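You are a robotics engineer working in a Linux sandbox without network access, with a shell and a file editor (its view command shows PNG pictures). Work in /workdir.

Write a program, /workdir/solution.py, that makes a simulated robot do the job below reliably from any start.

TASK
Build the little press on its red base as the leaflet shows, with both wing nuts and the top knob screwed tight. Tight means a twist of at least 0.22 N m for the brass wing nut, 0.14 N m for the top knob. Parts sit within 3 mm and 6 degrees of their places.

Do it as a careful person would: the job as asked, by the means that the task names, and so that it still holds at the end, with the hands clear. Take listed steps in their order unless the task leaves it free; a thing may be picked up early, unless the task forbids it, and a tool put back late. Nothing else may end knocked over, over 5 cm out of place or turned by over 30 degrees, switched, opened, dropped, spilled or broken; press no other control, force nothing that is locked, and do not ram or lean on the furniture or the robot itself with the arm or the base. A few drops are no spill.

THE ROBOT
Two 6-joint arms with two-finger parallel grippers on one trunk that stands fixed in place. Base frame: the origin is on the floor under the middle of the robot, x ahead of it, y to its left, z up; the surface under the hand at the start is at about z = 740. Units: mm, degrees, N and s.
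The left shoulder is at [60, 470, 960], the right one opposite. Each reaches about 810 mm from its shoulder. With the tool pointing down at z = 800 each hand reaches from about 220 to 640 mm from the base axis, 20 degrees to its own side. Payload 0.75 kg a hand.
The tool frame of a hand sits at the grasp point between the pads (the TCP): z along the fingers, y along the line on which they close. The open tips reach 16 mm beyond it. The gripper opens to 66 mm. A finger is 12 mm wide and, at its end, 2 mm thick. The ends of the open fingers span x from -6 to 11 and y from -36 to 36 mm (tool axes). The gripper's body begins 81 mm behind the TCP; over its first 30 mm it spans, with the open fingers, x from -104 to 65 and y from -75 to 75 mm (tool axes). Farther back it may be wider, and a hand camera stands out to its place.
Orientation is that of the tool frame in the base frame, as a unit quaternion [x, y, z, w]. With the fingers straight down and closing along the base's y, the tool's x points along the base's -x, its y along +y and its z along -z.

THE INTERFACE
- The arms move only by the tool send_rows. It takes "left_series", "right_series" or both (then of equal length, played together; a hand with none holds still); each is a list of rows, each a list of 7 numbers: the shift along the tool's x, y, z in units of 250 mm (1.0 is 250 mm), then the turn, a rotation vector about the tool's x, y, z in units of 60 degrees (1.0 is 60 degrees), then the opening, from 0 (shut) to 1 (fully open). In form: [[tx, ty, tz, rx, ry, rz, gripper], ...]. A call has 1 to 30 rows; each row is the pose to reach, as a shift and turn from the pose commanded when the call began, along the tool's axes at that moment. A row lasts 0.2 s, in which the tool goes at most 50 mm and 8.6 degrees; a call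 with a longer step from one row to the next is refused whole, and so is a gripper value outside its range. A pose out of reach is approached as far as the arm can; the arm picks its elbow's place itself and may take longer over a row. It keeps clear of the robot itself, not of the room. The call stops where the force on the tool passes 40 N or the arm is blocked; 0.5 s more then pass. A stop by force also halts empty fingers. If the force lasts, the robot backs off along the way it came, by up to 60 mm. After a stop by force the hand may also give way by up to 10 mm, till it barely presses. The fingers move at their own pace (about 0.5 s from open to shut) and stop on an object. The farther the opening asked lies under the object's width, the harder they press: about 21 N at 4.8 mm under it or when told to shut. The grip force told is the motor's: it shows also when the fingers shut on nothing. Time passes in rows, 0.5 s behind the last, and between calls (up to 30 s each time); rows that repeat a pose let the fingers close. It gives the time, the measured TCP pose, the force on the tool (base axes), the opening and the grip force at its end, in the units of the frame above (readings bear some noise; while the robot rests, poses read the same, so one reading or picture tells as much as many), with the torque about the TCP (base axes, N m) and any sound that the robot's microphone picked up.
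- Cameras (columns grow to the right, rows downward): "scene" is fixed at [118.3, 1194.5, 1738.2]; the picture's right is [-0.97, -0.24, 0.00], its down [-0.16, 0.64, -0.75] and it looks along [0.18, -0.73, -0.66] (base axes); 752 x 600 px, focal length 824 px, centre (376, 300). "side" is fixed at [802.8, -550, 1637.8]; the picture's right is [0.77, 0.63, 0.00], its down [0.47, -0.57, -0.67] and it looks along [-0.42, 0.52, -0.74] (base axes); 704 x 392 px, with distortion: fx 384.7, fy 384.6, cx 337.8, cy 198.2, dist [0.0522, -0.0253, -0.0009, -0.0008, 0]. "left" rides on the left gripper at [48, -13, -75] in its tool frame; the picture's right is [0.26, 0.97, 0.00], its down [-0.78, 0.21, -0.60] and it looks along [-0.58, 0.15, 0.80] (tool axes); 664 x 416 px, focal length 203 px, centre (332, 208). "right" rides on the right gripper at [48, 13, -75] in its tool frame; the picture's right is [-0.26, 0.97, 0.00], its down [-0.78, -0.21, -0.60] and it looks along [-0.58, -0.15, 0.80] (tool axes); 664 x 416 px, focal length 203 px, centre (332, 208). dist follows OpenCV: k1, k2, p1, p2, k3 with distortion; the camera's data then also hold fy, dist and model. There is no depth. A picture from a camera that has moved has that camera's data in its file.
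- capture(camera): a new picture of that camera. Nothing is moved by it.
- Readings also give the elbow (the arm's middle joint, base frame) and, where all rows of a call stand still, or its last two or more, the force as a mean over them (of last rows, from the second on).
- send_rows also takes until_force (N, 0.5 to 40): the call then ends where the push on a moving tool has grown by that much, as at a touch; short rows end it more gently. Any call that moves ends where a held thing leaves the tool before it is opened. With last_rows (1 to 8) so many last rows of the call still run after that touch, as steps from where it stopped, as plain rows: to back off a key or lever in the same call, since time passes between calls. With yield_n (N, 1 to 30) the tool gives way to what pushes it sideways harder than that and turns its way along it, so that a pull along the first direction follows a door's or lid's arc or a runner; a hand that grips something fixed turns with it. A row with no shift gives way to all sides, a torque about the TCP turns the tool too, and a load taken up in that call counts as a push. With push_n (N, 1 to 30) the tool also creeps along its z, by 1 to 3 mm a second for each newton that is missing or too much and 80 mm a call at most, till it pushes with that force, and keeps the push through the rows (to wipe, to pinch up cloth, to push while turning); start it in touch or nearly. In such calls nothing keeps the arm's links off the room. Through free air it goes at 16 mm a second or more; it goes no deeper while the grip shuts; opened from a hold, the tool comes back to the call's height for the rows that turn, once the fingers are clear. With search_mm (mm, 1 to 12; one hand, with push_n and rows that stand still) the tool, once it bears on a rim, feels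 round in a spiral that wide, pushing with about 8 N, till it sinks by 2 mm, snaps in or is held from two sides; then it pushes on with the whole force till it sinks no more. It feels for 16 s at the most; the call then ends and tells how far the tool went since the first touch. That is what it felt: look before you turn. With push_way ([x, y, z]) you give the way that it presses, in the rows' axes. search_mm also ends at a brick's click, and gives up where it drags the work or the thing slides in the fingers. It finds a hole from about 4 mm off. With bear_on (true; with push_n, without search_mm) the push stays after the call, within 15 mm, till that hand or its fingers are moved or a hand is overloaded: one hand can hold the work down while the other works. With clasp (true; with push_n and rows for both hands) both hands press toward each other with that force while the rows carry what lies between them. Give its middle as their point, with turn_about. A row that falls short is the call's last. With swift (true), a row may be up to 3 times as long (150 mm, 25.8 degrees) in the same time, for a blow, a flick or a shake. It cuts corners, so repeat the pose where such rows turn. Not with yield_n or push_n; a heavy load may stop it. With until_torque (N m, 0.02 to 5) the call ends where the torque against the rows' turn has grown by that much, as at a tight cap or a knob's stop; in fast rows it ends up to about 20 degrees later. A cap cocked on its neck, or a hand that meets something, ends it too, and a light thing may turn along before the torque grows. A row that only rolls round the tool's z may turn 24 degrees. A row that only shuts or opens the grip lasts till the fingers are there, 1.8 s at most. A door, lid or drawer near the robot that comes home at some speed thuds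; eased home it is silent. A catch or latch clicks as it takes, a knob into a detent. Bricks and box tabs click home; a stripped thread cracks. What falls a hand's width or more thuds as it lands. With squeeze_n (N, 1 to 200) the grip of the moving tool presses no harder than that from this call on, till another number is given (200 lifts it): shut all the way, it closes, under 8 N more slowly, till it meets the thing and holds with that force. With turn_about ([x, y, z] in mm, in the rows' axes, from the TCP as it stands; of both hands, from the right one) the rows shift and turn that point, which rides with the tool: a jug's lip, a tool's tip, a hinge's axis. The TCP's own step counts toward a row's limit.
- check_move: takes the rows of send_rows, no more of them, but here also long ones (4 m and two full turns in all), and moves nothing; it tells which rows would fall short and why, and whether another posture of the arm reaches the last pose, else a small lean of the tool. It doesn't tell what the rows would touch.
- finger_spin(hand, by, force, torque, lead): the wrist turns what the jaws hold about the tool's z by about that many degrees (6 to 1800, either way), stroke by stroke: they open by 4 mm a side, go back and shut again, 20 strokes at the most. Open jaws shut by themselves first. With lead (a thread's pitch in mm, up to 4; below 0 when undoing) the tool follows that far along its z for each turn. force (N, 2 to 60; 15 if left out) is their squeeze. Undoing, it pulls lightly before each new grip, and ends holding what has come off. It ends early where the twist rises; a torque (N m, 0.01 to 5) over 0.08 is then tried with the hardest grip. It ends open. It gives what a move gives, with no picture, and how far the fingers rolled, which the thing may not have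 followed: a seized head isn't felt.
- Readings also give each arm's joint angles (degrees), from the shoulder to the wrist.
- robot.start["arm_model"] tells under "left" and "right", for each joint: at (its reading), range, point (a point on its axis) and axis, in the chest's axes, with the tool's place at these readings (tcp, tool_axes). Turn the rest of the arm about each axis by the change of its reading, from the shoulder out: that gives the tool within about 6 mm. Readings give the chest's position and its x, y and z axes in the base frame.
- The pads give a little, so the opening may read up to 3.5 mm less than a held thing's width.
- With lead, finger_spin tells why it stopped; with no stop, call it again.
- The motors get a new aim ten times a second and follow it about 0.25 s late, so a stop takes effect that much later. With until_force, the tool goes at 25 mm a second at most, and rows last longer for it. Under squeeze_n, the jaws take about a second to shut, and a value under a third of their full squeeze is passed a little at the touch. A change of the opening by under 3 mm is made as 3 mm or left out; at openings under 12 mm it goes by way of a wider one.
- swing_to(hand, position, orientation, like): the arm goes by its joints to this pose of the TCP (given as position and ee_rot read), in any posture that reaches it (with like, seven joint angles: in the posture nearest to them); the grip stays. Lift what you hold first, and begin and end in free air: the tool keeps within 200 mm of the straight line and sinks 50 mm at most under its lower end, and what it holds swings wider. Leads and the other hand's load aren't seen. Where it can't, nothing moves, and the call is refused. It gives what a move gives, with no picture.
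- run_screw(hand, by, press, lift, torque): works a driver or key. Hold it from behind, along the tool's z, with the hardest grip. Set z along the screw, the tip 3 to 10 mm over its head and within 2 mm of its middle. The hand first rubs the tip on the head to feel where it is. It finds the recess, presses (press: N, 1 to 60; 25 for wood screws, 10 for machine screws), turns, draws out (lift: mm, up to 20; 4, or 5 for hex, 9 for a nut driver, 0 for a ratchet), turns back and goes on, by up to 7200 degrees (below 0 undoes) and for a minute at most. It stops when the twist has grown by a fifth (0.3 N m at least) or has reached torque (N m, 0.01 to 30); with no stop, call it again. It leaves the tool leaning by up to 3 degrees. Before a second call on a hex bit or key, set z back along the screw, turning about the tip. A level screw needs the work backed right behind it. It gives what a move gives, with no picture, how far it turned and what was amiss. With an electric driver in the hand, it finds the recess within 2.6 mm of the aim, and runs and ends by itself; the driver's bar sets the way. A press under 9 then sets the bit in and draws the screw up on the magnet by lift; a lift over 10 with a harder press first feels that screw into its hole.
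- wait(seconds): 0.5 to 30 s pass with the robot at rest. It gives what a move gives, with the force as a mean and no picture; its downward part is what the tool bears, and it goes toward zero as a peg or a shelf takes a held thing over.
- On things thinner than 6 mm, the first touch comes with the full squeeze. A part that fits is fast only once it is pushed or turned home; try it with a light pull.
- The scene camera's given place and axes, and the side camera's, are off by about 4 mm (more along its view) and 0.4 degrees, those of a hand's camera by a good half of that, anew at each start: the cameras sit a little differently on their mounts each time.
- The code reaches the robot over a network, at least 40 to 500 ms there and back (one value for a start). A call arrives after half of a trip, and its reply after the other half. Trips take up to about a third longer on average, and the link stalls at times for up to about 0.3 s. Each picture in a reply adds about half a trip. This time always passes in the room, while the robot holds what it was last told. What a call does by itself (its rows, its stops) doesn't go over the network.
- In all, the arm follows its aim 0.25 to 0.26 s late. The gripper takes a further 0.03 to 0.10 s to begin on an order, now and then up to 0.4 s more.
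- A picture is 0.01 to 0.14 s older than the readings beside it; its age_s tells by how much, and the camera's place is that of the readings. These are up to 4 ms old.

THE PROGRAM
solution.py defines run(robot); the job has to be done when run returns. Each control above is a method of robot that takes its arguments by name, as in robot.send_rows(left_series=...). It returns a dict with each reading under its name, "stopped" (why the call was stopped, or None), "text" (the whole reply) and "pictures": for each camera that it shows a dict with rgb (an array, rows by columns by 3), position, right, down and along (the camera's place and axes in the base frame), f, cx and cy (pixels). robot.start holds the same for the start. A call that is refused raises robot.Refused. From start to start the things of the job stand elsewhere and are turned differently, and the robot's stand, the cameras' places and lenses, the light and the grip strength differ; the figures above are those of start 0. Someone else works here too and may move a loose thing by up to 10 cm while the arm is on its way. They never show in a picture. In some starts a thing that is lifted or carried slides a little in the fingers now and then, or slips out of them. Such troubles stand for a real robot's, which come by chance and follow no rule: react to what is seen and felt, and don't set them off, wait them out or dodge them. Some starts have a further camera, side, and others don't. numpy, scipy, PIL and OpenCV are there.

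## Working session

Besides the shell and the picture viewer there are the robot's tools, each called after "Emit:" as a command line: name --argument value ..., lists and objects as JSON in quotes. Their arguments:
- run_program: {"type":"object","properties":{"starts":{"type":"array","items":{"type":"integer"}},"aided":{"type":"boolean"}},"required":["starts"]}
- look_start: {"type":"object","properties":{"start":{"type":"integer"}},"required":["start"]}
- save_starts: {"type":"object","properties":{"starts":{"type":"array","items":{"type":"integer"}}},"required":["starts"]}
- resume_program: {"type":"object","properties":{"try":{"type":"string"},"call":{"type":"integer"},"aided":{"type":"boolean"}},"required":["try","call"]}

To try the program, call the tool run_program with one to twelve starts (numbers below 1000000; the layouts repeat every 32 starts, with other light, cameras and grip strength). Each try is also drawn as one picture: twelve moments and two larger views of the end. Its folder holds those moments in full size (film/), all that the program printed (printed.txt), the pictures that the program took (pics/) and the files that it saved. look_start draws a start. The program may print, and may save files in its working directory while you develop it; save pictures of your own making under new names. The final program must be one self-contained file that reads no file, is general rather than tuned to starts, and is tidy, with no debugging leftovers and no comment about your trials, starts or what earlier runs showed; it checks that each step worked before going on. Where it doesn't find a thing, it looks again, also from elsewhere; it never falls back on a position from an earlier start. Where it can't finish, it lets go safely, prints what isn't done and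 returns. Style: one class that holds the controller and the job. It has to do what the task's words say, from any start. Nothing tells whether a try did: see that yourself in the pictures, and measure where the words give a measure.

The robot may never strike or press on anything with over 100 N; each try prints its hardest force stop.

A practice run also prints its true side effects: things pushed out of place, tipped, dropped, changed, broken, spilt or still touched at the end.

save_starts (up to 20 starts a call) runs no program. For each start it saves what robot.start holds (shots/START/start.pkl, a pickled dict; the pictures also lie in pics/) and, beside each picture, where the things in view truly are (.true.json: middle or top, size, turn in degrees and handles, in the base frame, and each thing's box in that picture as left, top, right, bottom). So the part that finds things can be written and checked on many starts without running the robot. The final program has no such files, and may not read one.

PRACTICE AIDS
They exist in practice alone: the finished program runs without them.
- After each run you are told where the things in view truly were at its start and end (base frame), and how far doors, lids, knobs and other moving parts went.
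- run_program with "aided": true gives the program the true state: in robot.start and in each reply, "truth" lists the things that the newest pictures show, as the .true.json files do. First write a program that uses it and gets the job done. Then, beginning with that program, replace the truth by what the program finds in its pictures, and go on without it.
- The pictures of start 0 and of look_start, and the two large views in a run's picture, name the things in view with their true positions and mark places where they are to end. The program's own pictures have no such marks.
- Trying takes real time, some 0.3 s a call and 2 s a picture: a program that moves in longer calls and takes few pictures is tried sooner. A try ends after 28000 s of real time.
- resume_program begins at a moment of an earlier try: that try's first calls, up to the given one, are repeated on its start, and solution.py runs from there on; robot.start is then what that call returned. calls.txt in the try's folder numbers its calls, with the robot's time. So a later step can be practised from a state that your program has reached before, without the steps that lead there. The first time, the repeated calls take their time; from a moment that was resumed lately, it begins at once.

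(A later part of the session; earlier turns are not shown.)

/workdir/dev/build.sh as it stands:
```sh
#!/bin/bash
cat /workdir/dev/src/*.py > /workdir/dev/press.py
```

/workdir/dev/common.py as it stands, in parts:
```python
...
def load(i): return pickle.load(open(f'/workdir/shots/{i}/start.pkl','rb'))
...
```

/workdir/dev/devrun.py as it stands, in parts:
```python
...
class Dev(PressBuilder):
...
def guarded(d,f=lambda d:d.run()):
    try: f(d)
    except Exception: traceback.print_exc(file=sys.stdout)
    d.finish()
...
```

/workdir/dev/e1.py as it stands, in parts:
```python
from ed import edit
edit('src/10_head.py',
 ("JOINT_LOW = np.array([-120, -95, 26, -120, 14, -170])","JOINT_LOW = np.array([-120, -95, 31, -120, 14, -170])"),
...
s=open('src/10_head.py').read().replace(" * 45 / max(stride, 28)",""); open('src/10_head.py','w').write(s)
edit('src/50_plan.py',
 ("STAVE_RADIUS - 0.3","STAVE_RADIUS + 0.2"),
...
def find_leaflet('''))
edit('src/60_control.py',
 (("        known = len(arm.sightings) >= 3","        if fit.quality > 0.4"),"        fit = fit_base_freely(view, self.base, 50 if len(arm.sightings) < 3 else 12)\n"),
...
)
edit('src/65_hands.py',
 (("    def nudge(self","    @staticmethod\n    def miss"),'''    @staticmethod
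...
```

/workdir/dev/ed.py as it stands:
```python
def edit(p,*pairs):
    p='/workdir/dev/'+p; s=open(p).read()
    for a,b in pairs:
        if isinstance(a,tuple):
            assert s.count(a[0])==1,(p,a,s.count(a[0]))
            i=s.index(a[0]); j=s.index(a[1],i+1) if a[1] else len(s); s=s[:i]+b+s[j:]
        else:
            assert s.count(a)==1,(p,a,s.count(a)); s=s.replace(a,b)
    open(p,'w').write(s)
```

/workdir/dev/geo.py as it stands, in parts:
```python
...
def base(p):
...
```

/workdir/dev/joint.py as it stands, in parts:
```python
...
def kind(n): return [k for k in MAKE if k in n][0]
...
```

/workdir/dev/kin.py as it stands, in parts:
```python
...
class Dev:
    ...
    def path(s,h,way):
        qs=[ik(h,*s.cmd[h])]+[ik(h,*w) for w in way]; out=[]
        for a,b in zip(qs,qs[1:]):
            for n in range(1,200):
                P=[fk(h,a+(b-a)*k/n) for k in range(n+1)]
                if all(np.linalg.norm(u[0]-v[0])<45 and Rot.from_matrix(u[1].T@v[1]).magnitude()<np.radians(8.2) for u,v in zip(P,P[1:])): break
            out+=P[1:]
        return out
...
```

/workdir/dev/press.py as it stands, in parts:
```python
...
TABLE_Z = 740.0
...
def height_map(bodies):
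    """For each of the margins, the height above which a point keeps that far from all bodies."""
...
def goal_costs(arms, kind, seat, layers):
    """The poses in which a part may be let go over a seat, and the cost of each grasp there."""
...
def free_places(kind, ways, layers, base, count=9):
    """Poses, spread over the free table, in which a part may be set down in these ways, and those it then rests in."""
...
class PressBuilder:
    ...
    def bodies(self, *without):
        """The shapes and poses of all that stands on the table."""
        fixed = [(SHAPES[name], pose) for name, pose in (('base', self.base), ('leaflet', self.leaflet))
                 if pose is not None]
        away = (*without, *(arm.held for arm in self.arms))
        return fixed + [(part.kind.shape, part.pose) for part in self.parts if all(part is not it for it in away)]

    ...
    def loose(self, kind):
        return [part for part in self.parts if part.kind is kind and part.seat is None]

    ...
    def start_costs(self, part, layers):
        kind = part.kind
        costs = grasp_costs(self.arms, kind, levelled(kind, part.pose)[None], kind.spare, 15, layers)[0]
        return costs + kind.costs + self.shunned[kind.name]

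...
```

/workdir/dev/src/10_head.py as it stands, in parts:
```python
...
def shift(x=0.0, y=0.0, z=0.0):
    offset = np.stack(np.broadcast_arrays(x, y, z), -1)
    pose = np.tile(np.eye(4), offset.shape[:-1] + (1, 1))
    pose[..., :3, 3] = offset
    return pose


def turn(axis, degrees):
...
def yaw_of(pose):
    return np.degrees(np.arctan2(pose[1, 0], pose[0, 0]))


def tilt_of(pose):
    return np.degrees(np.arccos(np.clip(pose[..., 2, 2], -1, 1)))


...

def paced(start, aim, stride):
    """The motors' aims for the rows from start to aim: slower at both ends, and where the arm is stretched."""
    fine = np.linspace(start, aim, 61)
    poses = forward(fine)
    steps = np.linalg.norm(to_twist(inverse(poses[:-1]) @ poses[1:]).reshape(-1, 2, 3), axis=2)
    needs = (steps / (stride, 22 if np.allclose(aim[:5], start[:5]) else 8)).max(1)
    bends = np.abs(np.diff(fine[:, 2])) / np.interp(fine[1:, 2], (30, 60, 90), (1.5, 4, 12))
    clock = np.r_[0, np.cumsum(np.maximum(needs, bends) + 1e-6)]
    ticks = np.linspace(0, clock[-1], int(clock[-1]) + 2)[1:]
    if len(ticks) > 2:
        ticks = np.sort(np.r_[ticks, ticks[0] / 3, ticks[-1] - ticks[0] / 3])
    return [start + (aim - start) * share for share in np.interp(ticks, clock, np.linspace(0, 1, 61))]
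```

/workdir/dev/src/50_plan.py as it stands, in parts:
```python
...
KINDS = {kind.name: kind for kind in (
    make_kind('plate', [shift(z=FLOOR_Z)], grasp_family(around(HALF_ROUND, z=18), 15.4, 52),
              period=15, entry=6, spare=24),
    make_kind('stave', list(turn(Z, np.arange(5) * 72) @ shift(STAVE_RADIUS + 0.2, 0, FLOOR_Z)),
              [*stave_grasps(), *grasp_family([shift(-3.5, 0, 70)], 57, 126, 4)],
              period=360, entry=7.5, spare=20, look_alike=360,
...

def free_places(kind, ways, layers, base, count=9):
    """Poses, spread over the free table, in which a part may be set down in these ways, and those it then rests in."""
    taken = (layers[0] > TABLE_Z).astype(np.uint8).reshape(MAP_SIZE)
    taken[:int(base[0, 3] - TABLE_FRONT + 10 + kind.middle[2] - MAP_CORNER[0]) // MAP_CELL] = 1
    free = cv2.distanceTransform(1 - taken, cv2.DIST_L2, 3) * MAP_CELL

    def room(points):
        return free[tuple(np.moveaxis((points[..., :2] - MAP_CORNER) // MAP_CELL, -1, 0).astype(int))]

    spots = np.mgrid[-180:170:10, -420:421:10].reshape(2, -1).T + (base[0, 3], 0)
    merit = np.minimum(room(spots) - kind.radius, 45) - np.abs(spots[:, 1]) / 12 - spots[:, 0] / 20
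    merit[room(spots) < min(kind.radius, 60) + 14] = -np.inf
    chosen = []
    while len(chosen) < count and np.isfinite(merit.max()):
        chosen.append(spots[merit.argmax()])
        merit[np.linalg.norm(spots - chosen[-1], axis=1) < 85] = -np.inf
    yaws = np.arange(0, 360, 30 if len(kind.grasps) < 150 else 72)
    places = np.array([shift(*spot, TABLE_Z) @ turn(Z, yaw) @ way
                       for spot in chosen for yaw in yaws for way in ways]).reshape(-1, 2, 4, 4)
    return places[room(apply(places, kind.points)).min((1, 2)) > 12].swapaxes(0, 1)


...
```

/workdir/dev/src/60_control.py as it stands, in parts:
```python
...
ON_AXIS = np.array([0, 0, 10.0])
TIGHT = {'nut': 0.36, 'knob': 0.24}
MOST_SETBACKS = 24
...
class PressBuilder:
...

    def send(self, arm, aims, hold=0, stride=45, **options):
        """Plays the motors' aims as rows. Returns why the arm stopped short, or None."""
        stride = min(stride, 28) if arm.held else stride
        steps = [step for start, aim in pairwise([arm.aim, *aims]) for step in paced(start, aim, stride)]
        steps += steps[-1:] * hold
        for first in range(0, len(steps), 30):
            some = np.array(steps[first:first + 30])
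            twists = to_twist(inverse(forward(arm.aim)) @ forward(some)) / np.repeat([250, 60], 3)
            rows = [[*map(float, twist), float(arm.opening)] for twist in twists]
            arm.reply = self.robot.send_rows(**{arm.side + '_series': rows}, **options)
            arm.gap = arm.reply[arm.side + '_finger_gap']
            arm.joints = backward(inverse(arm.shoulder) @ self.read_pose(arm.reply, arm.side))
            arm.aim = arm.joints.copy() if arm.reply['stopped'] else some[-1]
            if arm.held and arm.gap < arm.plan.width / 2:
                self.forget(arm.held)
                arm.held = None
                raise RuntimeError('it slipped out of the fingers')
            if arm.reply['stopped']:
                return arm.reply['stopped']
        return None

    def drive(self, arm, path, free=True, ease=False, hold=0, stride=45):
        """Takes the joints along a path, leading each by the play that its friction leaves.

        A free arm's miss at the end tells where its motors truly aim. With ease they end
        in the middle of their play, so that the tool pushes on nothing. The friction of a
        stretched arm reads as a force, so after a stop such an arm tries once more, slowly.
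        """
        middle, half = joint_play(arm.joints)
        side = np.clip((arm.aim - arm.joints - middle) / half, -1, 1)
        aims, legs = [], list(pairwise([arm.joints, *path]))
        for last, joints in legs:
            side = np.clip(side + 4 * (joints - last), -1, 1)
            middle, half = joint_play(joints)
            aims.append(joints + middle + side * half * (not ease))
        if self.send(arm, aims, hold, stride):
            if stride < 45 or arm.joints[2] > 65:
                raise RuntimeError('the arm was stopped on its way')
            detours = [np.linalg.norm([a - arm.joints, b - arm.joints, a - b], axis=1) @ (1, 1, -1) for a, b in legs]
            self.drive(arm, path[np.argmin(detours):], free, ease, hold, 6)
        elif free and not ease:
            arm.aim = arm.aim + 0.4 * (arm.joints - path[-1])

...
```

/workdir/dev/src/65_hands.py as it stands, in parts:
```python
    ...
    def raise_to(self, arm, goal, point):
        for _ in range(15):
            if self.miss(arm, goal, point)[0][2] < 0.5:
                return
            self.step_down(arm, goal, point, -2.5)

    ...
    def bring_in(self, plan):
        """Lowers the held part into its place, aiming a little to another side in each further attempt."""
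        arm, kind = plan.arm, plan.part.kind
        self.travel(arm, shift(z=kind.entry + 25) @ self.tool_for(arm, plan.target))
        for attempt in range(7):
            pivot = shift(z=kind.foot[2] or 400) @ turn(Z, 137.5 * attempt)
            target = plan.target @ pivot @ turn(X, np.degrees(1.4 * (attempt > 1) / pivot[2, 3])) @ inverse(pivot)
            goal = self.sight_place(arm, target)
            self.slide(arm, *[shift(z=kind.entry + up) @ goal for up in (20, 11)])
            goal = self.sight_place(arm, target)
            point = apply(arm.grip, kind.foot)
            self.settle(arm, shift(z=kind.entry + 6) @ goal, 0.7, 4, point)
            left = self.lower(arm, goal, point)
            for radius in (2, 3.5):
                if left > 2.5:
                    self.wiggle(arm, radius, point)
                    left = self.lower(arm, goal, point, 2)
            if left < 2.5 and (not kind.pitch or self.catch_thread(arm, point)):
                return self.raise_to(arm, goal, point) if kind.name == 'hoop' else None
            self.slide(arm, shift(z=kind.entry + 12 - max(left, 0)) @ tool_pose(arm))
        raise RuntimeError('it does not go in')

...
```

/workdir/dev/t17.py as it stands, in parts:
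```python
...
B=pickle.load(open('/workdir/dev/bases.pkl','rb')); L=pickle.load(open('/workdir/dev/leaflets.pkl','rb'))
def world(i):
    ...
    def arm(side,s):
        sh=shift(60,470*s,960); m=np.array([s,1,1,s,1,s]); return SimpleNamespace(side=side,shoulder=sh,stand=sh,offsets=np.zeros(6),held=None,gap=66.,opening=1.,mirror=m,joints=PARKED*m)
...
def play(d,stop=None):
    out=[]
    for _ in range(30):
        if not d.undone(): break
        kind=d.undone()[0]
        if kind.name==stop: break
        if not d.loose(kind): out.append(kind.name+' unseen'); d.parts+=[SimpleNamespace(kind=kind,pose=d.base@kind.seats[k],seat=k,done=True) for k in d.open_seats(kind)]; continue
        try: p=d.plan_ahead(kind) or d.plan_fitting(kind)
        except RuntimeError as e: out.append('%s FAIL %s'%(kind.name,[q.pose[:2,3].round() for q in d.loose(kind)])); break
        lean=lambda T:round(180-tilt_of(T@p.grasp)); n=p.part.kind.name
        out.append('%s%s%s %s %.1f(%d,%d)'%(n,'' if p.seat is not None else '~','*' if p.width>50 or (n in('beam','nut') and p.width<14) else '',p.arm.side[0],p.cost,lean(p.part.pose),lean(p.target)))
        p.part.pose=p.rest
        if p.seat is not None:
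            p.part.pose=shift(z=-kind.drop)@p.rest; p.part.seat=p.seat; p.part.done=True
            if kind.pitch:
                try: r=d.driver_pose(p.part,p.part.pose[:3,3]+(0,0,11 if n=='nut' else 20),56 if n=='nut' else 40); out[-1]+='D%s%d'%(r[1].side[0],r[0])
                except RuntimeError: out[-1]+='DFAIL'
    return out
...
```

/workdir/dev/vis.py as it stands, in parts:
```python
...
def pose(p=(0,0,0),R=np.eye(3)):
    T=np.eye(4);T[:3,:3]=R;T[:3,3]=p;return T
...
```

```bash
cd /workdir/dev; cat > e2.py <<'E'
from ed import edit
edit('src/10_head.py',
 ("def paced(start, aim, stride):","def paced(start, aim, stride, slow):"),
 ("np.maximum(needs, bends) + 1e-6","slow * np.maximum(needs, bends) + 1e-6"))
edit('src/60_control.py',
 ("hold=0, stride=45, **options):","hold=0, slow=1, **options):"),
 ("        stride = min(stride, 28) if arm.held else stride\n","        stride = 28 if arm.held else 45\n"),
 ("paced(start, aim, stride)]","paced(start, aim, stride, slow)]"),
 ("ease=False, hold=0, stride=45):","ease=False, hold=0, slow=1):"),
 ("aims, hold, stride):\n            if stride < 45 or","aims, hold, slow):\n            if slow > 1 or"),
 ("free, ease, hold, 6)","free, ease, hold, 3)"))
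edit('src/65_hands.py',
 ("                return self.raise_to(arm, goal, point) if kind.name == 'hoop' else None\n","                if kind.name == 'hoop':\n                    self.raise_to(arm, goal, point)\n                return\n"))
edit('t17.py',("(0,0,11 if n=='nut' else 20)","(0,0,15)"),("p.width<14","p.width<16"))
E
python3 e2.py && ./build.sh && (python3 t17.py 0 1 2 3 4 5 6 7 8 9 > /tmp/a.txt 2>&1 & python3 t17.py 10 11 12 13 14 15 16 17 18 19 > /tmp/b.txt 2>&1; wait); cat /tmp/a.txt /tmp/b.txt | sed 's/stave/s/g; s/plate/p/; s/hoop/h/g; s/wheel/w/g; s/knob/k/g; s/nut/n/g; s/beam/b/g' | cut -c1-420
```

```text
0 [403.  59.] 8s p l 0.0(0,0); s l 3.0(10,10); s l 1.1(10,10); s r 1.2(20,20); s l 1.6(10,10); s l 0.8(10,10); h r 12.3(0,0); b r 2.1(21,21); n~ r 12.4(0,55); n r 0.3(5,5)Dr0; n~* r 19.4(35,35); n~ r 7.0(35,20); n l 0.2(0,0)Dl0; w r 1.8(20,20); k r 2.4(30,30)Dl0
1 [406. -46.] 7s p r 3.4(31,31); s r 3.2(30,30); s l 2.5(30,30); s l 1.1(20,20); s r 5.4(30,30); s l 1.8(0,0); h r 12.0(0,0); b r 0.3(0,0); n~ r 7.3(20,35); n l 0.2(0,0)Dl0; n~ r 7.0(25,30); n r 0.1(0,0)Dr0; w r 0.2(0,0); k r 0.3(10,10)Dr0
2 [457.  -4.] 6s p l 1.3(10,10); s l 2.8(30,30); s l 5.2(40,40); s l 6.6(20,20); s~ l 9.8(30,30); s l 1.7(0,0); s~* r 12.4(29,29); s r 1.2(10,10); h r 12.1(0,0); b r 2.4(32,32); n~ l 7.4(25,30); n l 0.2(0,0)Dl0; n~ r 7.1(35,20); n r 0.1(5,5)Dr0; w r 1.5(10,10); k r 2.1(21,21)Dr14
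3 [454. -52.] 6s n~ r 21.7(25,25); p l 5.3(42,42); s~ l 6.8(10,10); s r 1.1(20,20); s l 3.6(30,30); s l 2.2(20,20); s~ l 13.2(30,30); s r 0.8(10,10); s~ l 19.3(60,60); s r 2.0(10,10); h r 12.0(0,0); b r 0.8(10,10); n~ r 7.9(20,35); n l 0.6(10,10)Dl4; n~ r 7.4(15,40); n r 0.3(0,0)Dr0; w r 0.1(0,0); k r 0.4(10,10)Dr4
4 [457.  47.] 5s p l 2.0(10,10); s l 1.1(20,20); s l 3.1(30,30); s l 3.5(30,30); s l 1.6(10,10); s l 0.7(10,10); h r 13.1(21,21); b r 2.8(32,32); n~ r 7.1(35,20); n r 0.3(10,10)Dr4; n~ l 23.8(50,50); n~ l 7.4(30,25); n l 0.4(10,10)Dl0; w r 2.8(30,30); k l 2.6(31,31)Dl6
5 [457. -49.] 5s p l 3.7(31,31); s r 1.0(20,20); s l 3.0(30,30); s r 3.0(30,30); s l 1.7(20,20); s l 7.5(10,10); h r 12.0(0,0); b r 1.7(21,21); n~ l 7.4(25,30); n l 0.3(10,10)Dl4; n~* l 22.0(30,30); n~ l 7.5(30,25); n r 0.6(5,5)Dr0; w r 0.2(0,0); k r 0.9(10,10)Dr6
6 [445.  44.] 5s p l 0.2(10,10); s l 1.2(20,20); s l 3.2(30,30); s r 0.9(20,20); s l 1.8(10,10); s l 1.5(10,10); h r 12.5(10,10); b r 2.7(32,32); n~ r 7.9(20,35); n r 0.3(10,10)Dr2; n~ l 10.8(5,60); n l 0.1(0,0)Dl0; w r 5.2(40,40); k r 3.5(31,31)Dl4
7 [457.  -1.] 6s w~ r 15.4(40,40); p~ l 9.9(31,31); plate l 1.1(10,10); s l 2.4(30,30); s l 4.8(30,30); s l 3.4(30,30); s r 0.8(10,10); s~ l 8.3(20,20); s l 1.2(10,10); h r 12.1(0,0); b r 1.1(21,21); n~ l 8.0(20,35); n r 0.4(0,0)Dr0; n~ r 14.2(5,60); n l 0.3(0,0)Dl0; w r 1.7(20,20); k r 2.3(31,31)Dl14
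8 [397. -43.] 5s p l 0.8(10,10); s l 3.3(30,30); s r 1.6(20,20); s l 1.2(10,10); s~ l 7.7(10,10); s r 1.7(10,10); s~ l 8.4(30,30); s r 0.7(10,10); h r 12.0(0,0); b r 0.1(0,0); n~ r 7.2(25,30); n l 0.2(0,0)Dl0; n~ r 7.4(30,25); n r 0.1(0,0)Dr0; w r 0.0(0,0); k r 4.5(21,21)Dr0
9 [406. -46.] 5s p l 1.5(21,21); s l 3.6(30,30); s l 4.3(30,30); s l 0.9(20,20); s~ l 7.5(10,10); s r 1.7(10,10); s~ l 10.6(40,40); s r 0.7(10,10); h r 12.0(0,0); b r 0.1(0,0); n~ r 7.2(20,35); n l 0.2(0,0)Dl0; n~ r 9.2(10,45); n r 0.3(0,0)Dr0; w r 0.0(0,0); k r 0.3(10,10)Dr0
10 [409. -67.] 5s p l 5.5(31,31); s r 2.2(10,10); s r 1.9(0,0); s l 1.5(20,20); s~ l 8.4(10,10); s r 1.7(10,10); s r 5.3(30,30); h r 12.0(0,0); b r 0.2(0,0); n~ r 7.2(25,30); n l 0.3(5,5)Dl0; n~ r 9.8(25,30); n r 1.1(20,20)Dr0; w r 0.0(0,0); k r 0.0(0,0)Dr0
11 [ 403. -145.] 11s p r 0.3(10,10); s r 1.3(10,10); s~ l 7.1(10,10); s r 1.2(10,10); s l 4.2(40,40); s~ l 6.5(10,10); s r 0.7(10,10); s~* l 12.8(29,29); s r 1.8(10,10); h r 12.0(0,0); b r 0.2(0,0); n~ r 13.9(15,15); n~ l 7.0(30,25); n r 0.1(0,0)Dr0; n~ r 14.7(20,20); n~ l 7.0(30,25); n r 0.1(0,0)Dr0; w r 0.0(0,0); k r 0.0(0,0)Dr0
12 [448. 104.] 9s p l 0.0(0,0); s l 2.4(0,0); s l 0.8(10,10); s l 1.8(0,0); s l 0.7(10,10); s~ l 10.1(30,30); n~ l 25.2(35,35); s l 2.0(10,10); h r 14.6(32,32); b r 6.3(42,42); n~ l 7.6(25,30); n l 0.7(15,15)Dl6; n~ r 7.8(30,25); n l 0.2(0,0)Dl0; w r 4.9(40,40); k l 1.1(0,0)Dl0
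13 [400.  -1.] 8s p l 0.2(10,10); s l 1.1(20,20); s l 1.1(10,10); s l 0.7(10,10); s l 2.5(10,10); s l 5.3(30,30); h r 12.0(0,0); b r 0.3(10,10); n~ l 10.2(10,45); n l 0.2(5,5)Dl0; n~ l 18.6(35,35); n~ l 7.4(35,20); n r 0.4(0,0)Dr0; w r 0.2(0,0); k r 1.7(20,20)Dl6
14 [514.   2.] 3s p l 4.1(31,31); s* l 10.6(48,48); s l 3.4(30,30); s l 8.6(50,50); s l 1.1(20,20); s~* l 15.1(29,29); s l 4.1(30,30); h r 13.2(21,21); b FAIL [array([628., -57.])]
15 [ 415. -151.] 6s p r 0.0(0,0); s r 0.8(10,10); s r 1.2(10,10); s r 3.7(30,30); s~ l 6.9(10,10); s r 0.7(10,10); s~ l 13.7(40,40); s r 1.9(10,10); h r 12.0(0,0); b r 0.4(0,0); n~ r 12.2(5,5); n~ r 7.0(30,25); n r 0.1(0,0)Dr0; n~* r 17.0(15,15); n~ l 6.9(25,30); n r 0.1(5,5)Dr0; w r 0.0(0,0); k r 0.0(0,0)Dr0
16 [502.  50.] 4s n~ r 33.6(45,30); p l 1.3(21,21); s l 2.9(30,30); s l 3.0(30,30); s l 3.2(30,30); s l 0.7(10,10); s l 1.6(10,10); h r 14.5(32,32); b~* r 20.1(52,52); b r 5.3(42,42); n r 1.4(20,20)Dr12; n~ r 8.2(30,25); n l 1.1(20,20)Dl0; w r 4.7(40,40); k r 6.2(50,50)Dl12
17 [406.  62.] 6s p l 2.6(21,21); s l 2.6(10,10); s l 1.0(10,10); s l 1.4(10,10); s l 1.6(10,10); s l 1.4(10,10); h~ r 9.8(0,0); h l 4.8(10,10); b r 2.3(32,32); n~ r 9.4(0,55); n r 0.3(5,5)Dr0; n~ r 15.1(15,15); n~ r 7.0(35,20); n l 0.2(0,0)Dl0; w r 1.8(20,20); k r 2.7(30,30)Dl0
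18 [451.  -1.] 4s p l 0.8(10,10); s l 2.6(30,30); s l 3.9(30,30); s l 3.8(30,30); s l 2.6(30,30); s~* l 12.4(29,29); s l 1.2(10,10); h r 12.1(0,0); b r 1.1(21,21); n~ r 7.4(40,15); n r 0.3(10,10)Dr0; n~ l 7.0(20,35); n l 0.1(0,0)Dl0; w r 1.7(20,20); k r 2.4(30,30)Dl14
19 [412.  47.] 9s p l 0.0(0,0); s l 3.3(30,30); s l 1.0(10,10); s l 1.5(10,10); s l 1.5(10,10); s l 0.8(10,10); h r 12.2(0,0); b l 2.6(32,32); n~ l 14.3(10,10); n~ r 7.0(25,30); n r 0.1(0,0)Dr0; n~* l 19.1(35,35); n~ l 8.3(10,45); n l 0.4(10,10)Dl0; w r 1.7(20,20); k l 2.2(20,20)Dl0
```

```bash
cd /workdir/dev; cat > t53.py <<'E'
from t17 import *
import pickle
st=pickle.load(open('/workdir/runs/023_start14/ck/254.pkl','rb')); print(st['base'][:2,3],st['leaflet'][:2,3],yaw_of(st['leaflet']))
for low in (26,31):
  JOINT_LOW[2]=low
  for lf in (None,st['leaflet']@shift(*(B[14]-st['base'])[:2,3])):
    d=world(14)
    if lf is not None: d.leaflet=lf
    beam=d.loose(KINDS['beam'])[0]; k=beam.kind
    for stop in ('plate','stave','hoop','beam'):
        play(d,stop); c=d.start_costs(beam,height_map(d.bodies(beam)))
        print(low,lf is not None,stop,beam.pose[:2,3].round(),round(yaw_of(beam.pose)),[(w,c[:,k.widths==w].min(1).round(1)) for w in np.unique(k.widths)])
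E
python3 t53.py
```

```text
[515.99   0.  ] [807.37  17.05] 4.82939739651584
26 False plate [628. -57.] -158 [(np.int64(15), array([22.9,  6.9])), (np.int64(32), array([inf, inf]))]
26 False stave [628. -57.] -158 [(np.int64(15), array([22.9,  6.9])), (np.int64(32), array([inf, inf]))]
26 False hoop [628. -57.] -158 [(np.int64(15), array([inf, 6.9])), (np.int64(32), array([inf, inf]))]
26 False beam [628. -57.] -158 [(np.int64(15), array([inf, 6.9])), (np.int64(32), array([inf, inf]))]
26 True plate [628. -57.] -158 [(np.int64(15), array([22.9,  6.9])), (np.int64(32), array([inf, inf]))]
26 True stave [628. -57.] -158 [(np.int64(15), array([22.9,  6.9])), (np.int64(32), array([inf, inf]))]
26 True hoop [628. -57.] -158 [(np.int64(15), array([inf, 6.9])), (np.int64(32), array([inf, inf]))]
26 True beam [628. -57.] -158 [(np.int64(15), array([inf, 6.9])), (np.int64(32), array([inf, inf]))]
31 False plate [628. -57.] -158 [(np.int64(15), array([22.9, 10.9])), (np.int64(32), array([inf, inf]))]
31 False stave [628. -57.] -158 [(np.int64(15), array([22.9, 10.9])), (np.int64(32), array([inf, inf]))]
31 False hoop [628. -57.] -158 [(np.int64(15), array([ inf, 10.9])), (np.int64(32), array([inf, inf]))]
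31 False beam [628. -57.] -158 [(np.int64(15), array([ inf, 10.9])), (np.int64(32), array([inf, inf]))]
31 True plate [628. -57.] -158 [(np.int64(15), array([22.9, 10.9])), (np.int64(32), array([inf, inf]))]
31 True stave [628. -57.] -158 [(np.int64(15), array([22.9, 10.9])), (np.int64(32), array([inf, inf]))]
31 True hoop [628. -57.] -158 [(np.int64(15), array([ inf, 10.9])), (np.int64(32), array([inf, inf]))]
31 True beam [628. -57.] -158 [(np.int64(15), array([ inf, 10.9])), (np.int64(32), array([inf, inf]))]
```

```bash
cd /workdir/dev; cat > t53.py <<'E'
from t17 import *
for i in (14,16,12):
 for low in (26,31):
    JOINT_LOW[2]=low
    d=world(i); beam=d.loose(KINDS['beam'])[0]; k=beam.kind; play(d,'beam')
    press_=d.bodies(*[p for p in d.parts if p.seat is None]); g,ag=goal_costs(d.arms,k,d.base@k.seats[0],height_map(press_))
    lean=(180-tilt_of(g[0]@k.grasps)).round()
    print(i,low,'goal',[(a,int(lean[j]),round(float(ag[:,a,j].min()),1)) for a in (0,1) for j in range(len(lean)) if np.isfinite(ag[:,a,j].min())])
    layers=height_map(d.bodies()+press_); puts,stands=free_places(k,k.stands,layers,d.base); print(len(puts),np.unique(puts[:,:2,3].round(-1),axis=0).tolist())
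E
python3 t53.py
```

```text
14 26 goal [(0, 32, 2.4), (0, 31, 1.7), (0, 42, 2.4), (0, 32, 2.4), (0, 31, 1.7), (0, 42, 2.4), (1, 32, 3.7), (1, 31, 2.1), (1, 42, 2.4), (1, 32, 3.7), (1, 31, 2.1), (1, 42, 2.4)]
27 [[540.0, 360.0], [550.0, 270.0], [630.0, 190.0], [630.0, 370.0], [640.0, 280.0], [660.0, -200.0], [660.0, 100.0]]
14 31 goal [(0, 32, 4.5), (0, 31, 2.7), (0, 42, 2.4), (0, 32, 4.5), (0, 31, 2.7), (0, 42, 2.4), (1, 31, 3.6), (1, 42, 2.4), (1, 31, 3.6), (1, 42, 2.4)]
27 [[540.0, 360.0], [550.0, 270.0], [630.0, 190.0], [630.0, 370.0], [640.0, 280.0], [660.0, -200.0], [660.0, 100.0]]
16 26 goal [(0, 32, 1.3), (0, 21, 0.6), (0, 21, 1.0), (0, 31, 1.5), (0, 42, 2.3), (0, 32, 1.3), (0, 21, 0.6), (0, 21, 1.0), (0, 31, 1.5), (0, 42, 2.3), (1, 42, 2.5), (1, 42, 2.5)]
29 [[460.0, -160.0], [470.0, 270.0], [530.0, 410.0], [540.0, 320.0], [620.0, 240.0], [620.0, 350.0], [640.0, 150.0], [660.0, -420.0]]
16 31 goal [(0, 32, 1.3), (0, 21, 0.6), (0, 21, 1.0), (0, 31, 1.5), (0, 42, 2.3), (0, 32, 1.3), (0, 21, 0.6), (0, 21, 1.0), (0, 31, 1.5), (0, 42, 2.3), (1, 42, 3.2), (1, 42, 3.2)]
29 [[460.0, -160.0], [470.0, 270.0], [530.0, 410.0], [540.0, 320.0], [620.0, 240.0], [620.0, 350.0], [640.0, 150.0], [660.0, -420.0]]
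12 26 goal [(0, 32, 1.3), (0, 21, 0.6), (0, 10, 0.2), (0, 0, 0.1), (0, 10, 0.2), (0, 21, 1.0), (0, 31, 1.5), (0, 42, 2.2), (0, 32, 1.3), (0, 21, 0.6), (0, 10, 0.2), (0, 0, 0.1), (0, 10, 0.2), (0, 21, 1.0), (0, 31, 1.5), (0, 42, 2.2), (1, 42, 2.6), (1, 42, 2.6)]
33 [[430.0, 420.0], [470.0, -170.0], [500.0, 370.0], [540.0, -420.0], [560.0, 300.0], [570.0, -90.0], [570.0, 420.0], [580.0, 0.0]]
12 31 goal [(0, 32, 1.3), (0, 21, 0.6), (0, 10, 0.2), (0, 0, 0.1), (0, 10, 0.4), (0, 21, 1.0), (0, 31, 1.5), (0, 42, 2.2), (0, 32, 1.3), (0, 21, 0.6), (0, 10, 0.2), (0, 0, 0.1), (0, 10, 0.4), (0, 21, 1.0), (0, 31, 1.5), (0, 42, 2.2), (1, 42, 3.1), (1, 42, 3.1)]
33 [[430.0, 420.0], [470.0, -170.0], [500.0, 370.0], [540.0, -420.0], [560.0, 300.0], [570.0, -90.0], [570.0, 420.0], [580.0, 0.0]]
```

```bash
cd /workdir/dev; cat > e3.py <<'E'
from ed import edit
edit('src/50_plan.py',
 ("def free_places(kind, ways, layers, base, count=9):","def free_places(kind, ways, layers, base):"),
 ("    spots = np.mgrid[-180:170:10, -420:421:10].reshape(2, -1).T + (base[0, 3], 0)\n",
  "    count, apart, yaw_step = (24, 60, 30) if len(ways) * len(kind.grasps) < 400 else (10, 85, 72)\n    spots = np.mgrid[-180:170:10, -500:501:10].reshape(2, -1).T + base[:2, 3]\n"),
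 ("axis=1) < 85] = -np.inf\n    yaws = np.arange(0, 360, 30 if len(kind.grasps) < 150 else 72)\n","axis=1) < apart] = -np.inf\n"),
 ("""    places = np.array([shift(*spot, TABLE_Z) @ turn(Z, yaw) @ way
                       for spot in chosen for yaw in yaws for way in ways]).reshape(-1, 2, 4, 4)
""","""    places = np.array([shift(*spot, TABLE_Z) @ turn(Z, yaw) @ way
                       for spot in chosen for yaw in range(0, 360, yaw_step) for way in ways]).reshape(-1, 2, 4, 4)
"""))
E
python3 e3.py && ./build.sh; python3 -c "
from dbg import *
print({n:(len(k.grasps),len(k.stands)) for n,k in KINDS.items()})"; (python3 t17.py 14 16 2 3 7 > /tmp/a.txt 2>&1 & python3 t17.py 11 12 18 17 4 > /tmp/b.txt 2>&1; wait); cat /tmp/a.txt /tmp/b.txt | sed 's/stave/s/g; s/plate/p/; s/hoop/h/g; s/wheel/w/g; s/knob/k/g; s/nut/n/g; s/beam/b/g' | cut -c1-460
```

```text
{'plate': (132, 1), 'stave': (144, 3), 'hoop': (324, 1), 'beam': (166, 1), 'nut': (268, 5), 'wheel': (264, 1), 'knob': (184, 4)}
14 [514.   2.] 7s p l 4.1(31,31); s* l 10.6(48,48); s l 3.4(30,30); s l 8.6(50,50); s l 1.1(20,20); s~* l 15.1(29,29); s l 4.1(30,30); h r 13.2(21,21); b~* r 24.8(63,63); b r 4.4(42,42); n~ l 7.7(35,20); n l 0.6(15,15)Dl6; n~ r 7.6(25,30); n r 0.7(15,15)Dr6; w r 3.1(30,30); k l 3.7(40,40)Dl24
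16 [502.  50.] 4s n~ r 33.6(45,30); p l 1.3(21,21); s l 2.9(30,30); s l 3.0(30,30); s l 3.2(30,30); s l 0.7(10,10); s l 1.6(10,10); h r 14.5(32,32); b~* r 20.0(52,52); b r 5.3(42,42); n r 1.4(20,20)Dr12; n~ r 8.2(30,25); n l 1.1(20,20)Dl0; w r 4.7(40,40); k r 6.2(50,50)Dl12
2 [457.  -4.] 6s p l 1.3(10,10); s l 2.8(30,30); s l 5.2(40,40); s l 6.6(20,20); s~ l 9.1(30,30); s r 1.1(10,10); s~* r 12.4(29,29); s r 1.2(10,10); h r 12.1(0,0); b r 2.4(32,32); n~ l 7.4(25,30); n l 0.2(0,0)Dl0; n~ r 7.2(35,20); n r 0.1(5,5)Dr0; w r 1.5(10,10); k r 2.1(21,21)Dr14
3 [454. -52.] 8s n~ r 21.5(25,25); p l 5.3(42,42); s~ l 7.1(10,10); s r 1.1(20,20); s l 3.6(30,30); s l 2.2(20,20); s~ l 13.5(30,30); s r 0.9(20,20); s~ l 22.4(60,60); s r 2.6(10,10); h r 12.0(0,0); b r 0.8(10,10); n~ r 7.9(20,35); n l 0.6(10,10)Dl4; n~ r 7.4(15,40); n r 0.3(0,0)Dr0; w r 0.1(0,0); k r 0.4(10,10)Dr4
7 [457.  -1.] 9s w~ r 15.3(40,40); p~ l 9.6(31,31); plate l 1.0(10,10); s l 2.4(30,30); s l 4.8(30,30); s l 3.4(30,30); s r 0.8(10,10); s~ l 8.2(20,20); s l 1.2(10,10); h r 12.1(0,0); b r 1.1(21,21); n~ r 12.5(5,60); n r 0.1(0,0)Dr0; n~ l 7.1(35,20); n l 0.1(5,5)Dl0; w l 1.7(20,20); k r 2.3(31,31)Dl14
11 [ 403. -145.] 11s p r 0.3(10,10); s r 1.3(10,10); s~ l 7.1(10,10); s r 1.2(10,10); s l 4.2(40,40); s~ l 6.5(10,10); s r 0.7(10,10); s~* l 12.7(29,29); s r 1.8(10,10); h r 12.0(0,0); b r 0.2(0,0); n~ r 13.9(15,15); n~ l 7.0(30,25); n r 0.1(0,0)Dr0; n~ r 14.7(20,20); n~ l 7.0(30,25); n r 0.1(0,0)Dr0; w r 0.0(0,0); k r 0.0(0,0)Dr0
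12 [448. 104.] 10s p l 0.0(0,0); s l 2.4(0,0); s l 0.8(10,10); s l 1.8(0,0); s l 0.7(10,10); s~ l 10.1(30,30); n~ l 25.2(35,35); s l 1.8(10,10); h r 14.6(32,32); b r 6.3(42,42); n~ l 7.6(30,25); n l 0.7(15,15)Dl6; n~ r 7.8(30,25); n l 0.2(0,0)Dl0; w r 4.9(40,40); k l 1.1(0,0)Dl0
18 [451.  -1.] 5s p l 0.8(10,10); s l 2.6(30,30); s l 3.9(30,30); s l 3.8(30,30); s l 2.6(30,30); s~* l 12.4(29,29); s l 1.2(10,10); h r 12.1(0,0); b r 1.1(21,21); n~ r 7.2(40,15); n r 0.1(5,5)Dr0; n~ l 7.0(20,35); n l 0.1(0,0)Dl0; w r 1.7(20,20); k r 2.4(30,30)Dl14
17 [406.  62.] 8s p l 2.6(21,21); s l 2.6(10,10); s l 1.0(10,10); s l 1.4(10,10); s l 1.6(10,10); s l 1.4(10,10); h~ r 9.7(0,0); h l 4.7(10,10); b r 2.3(32,32); n~ r 9.4(0,55); n r 0.3(5,5)Dr0; n~ r 15.1(15,15); n~ r 7.0(35,20); n l 0.2(0,0)Dl0; w r 1.8(20,20); k r 2.7(30,30)Dl0
4 [457.  47.] 5s p l 2.0(10,10); s l 1.1(20,20); s l 3.1(30,30); s l 3.5(30,30); s l 1.6(10,10); s l 0.7(10,10); h r 13.1(21,21); b r 2.8(32,32); n~ r 7.1(35,20); n r 0.3(10,10)Dr4; n~ l 23.8(50,50); n~ l 7.4(30,25); n l 0.4(10,10)Dl0; w r 2.8(30,30); k l 2.6(31,31)Dl6
```

```bash
cd /workdir/dev; sed -i "s/'knob': 0.24}/'knob': 0.28}/" src/60_control.py; ./build.sh; (timeout 550 python3 mock.py 14 > /tmp/a.txt 2>&1 & timeout 550 python3 mock.py 3 stave plate > /tmp/b.txt 2>&1; wait); tail -8 /tmp/a.txt /tmp/b.txt; for m in 14 3; do grep -E "!!|END|cpu [0-9]* s" ../runs/mock_start$m/log.txt | tail; done
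```

```text
633 895s   !! screw_down the grip missed
668 956s   !! screw_down the grip missed
703 1018s   !! screw_down the grip missed
726 1062s  END undone ['knob']
726 1062s  cpu 166 s, 293 MB
442 680s   !! screw_down the grip missed
499 798s  END undone []
499 798s  cpu 118 s, 291 MBtail: option used in invalid context -- 8
```

```bash
cd /workdir/dev; grep -B7 -m1 "grip missed" ../runs/mock_start3/log.txt | sed 's/  */ /g' | cut -c1-150;  grep -B5 -m1 "grip missed" ../runs/mock_start14/log.txt | sed 's/  */ /g' | cut -c1-150
```

```text
436 662s gap 0 -> 26.0 force 0
437 666s roll 150.0 -> 149.9 twist 0.05 gap 26.0 F [0 0 3] off [ 0.4 0.4 -0.2] [455 -52 937] y113 t4 z[925 949]
438 670s roll -150.0 -> -149.9 twist -0.00 gap 40.0 F [0 0 3] off [ 0.4 0.4 -0.2] [454 -52 937] y113 t0 z[926 948]
439 671s gap 0 -> 26.0 force 0
440 675s roll 150.0 -> 149.9 twist 0.05 gap 26.0 F [0 0 3] off [ 0. 0. -1.1] [454 -53 936] y173 t4 z[924 948]
441 679s roll -150.0 -> -149.9 twist -0.00 gap 40.0 F [0 0 3] off [-0.7 -0.7 -1.2] [454 -52 936] y173 t0 z[925 947]
442 680s gap 0 -> 15.0 force 0
442 680s !! screw_down the grip missed
629 889s roll -45.0 -> -45.0 twist -0.00 gap 40.0 F [0 0 3] off [ 0.3 -0.4 2.1] [514 2 939] y-18 t0 z[927 949]
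630 890s gap 0 -> 26.0 force 0
631 892s roll 45.0 -> 44.9 twist 0.05 gap 26.0 F [0 0 2] off [ 0.3 -0.4 -0.3] [515 2 936] y-99 t34 z[923 953]
632 894s roll -45.0 -> -44.9 twist -0.00 gap 40.0 F [0 0 3] off [-0.1 -0.1 -0.6] [514 2 938] y-99 t0 z[927 949]
633 895s gap 0 -> 15.0 force 0
633 895s !! screw_down the grip missed
```

```bash
cd /workdir; cat solution.py; cat > solution.py <<'E'
import sys
sys.path.insert(0,'/workdir/dev')
from devrun import *
def run(robot):
    press.MOST_SETBACKS=5
    guarded(Dev(robot,limit=2400))
E
```

```text
import sys; sys.path.insert(0,'/workdir/dev')
from devrun import *
def run(robot):
    press.MOST_SETBACKS=4
    guarded(Dev(robot,limit=2000))
```

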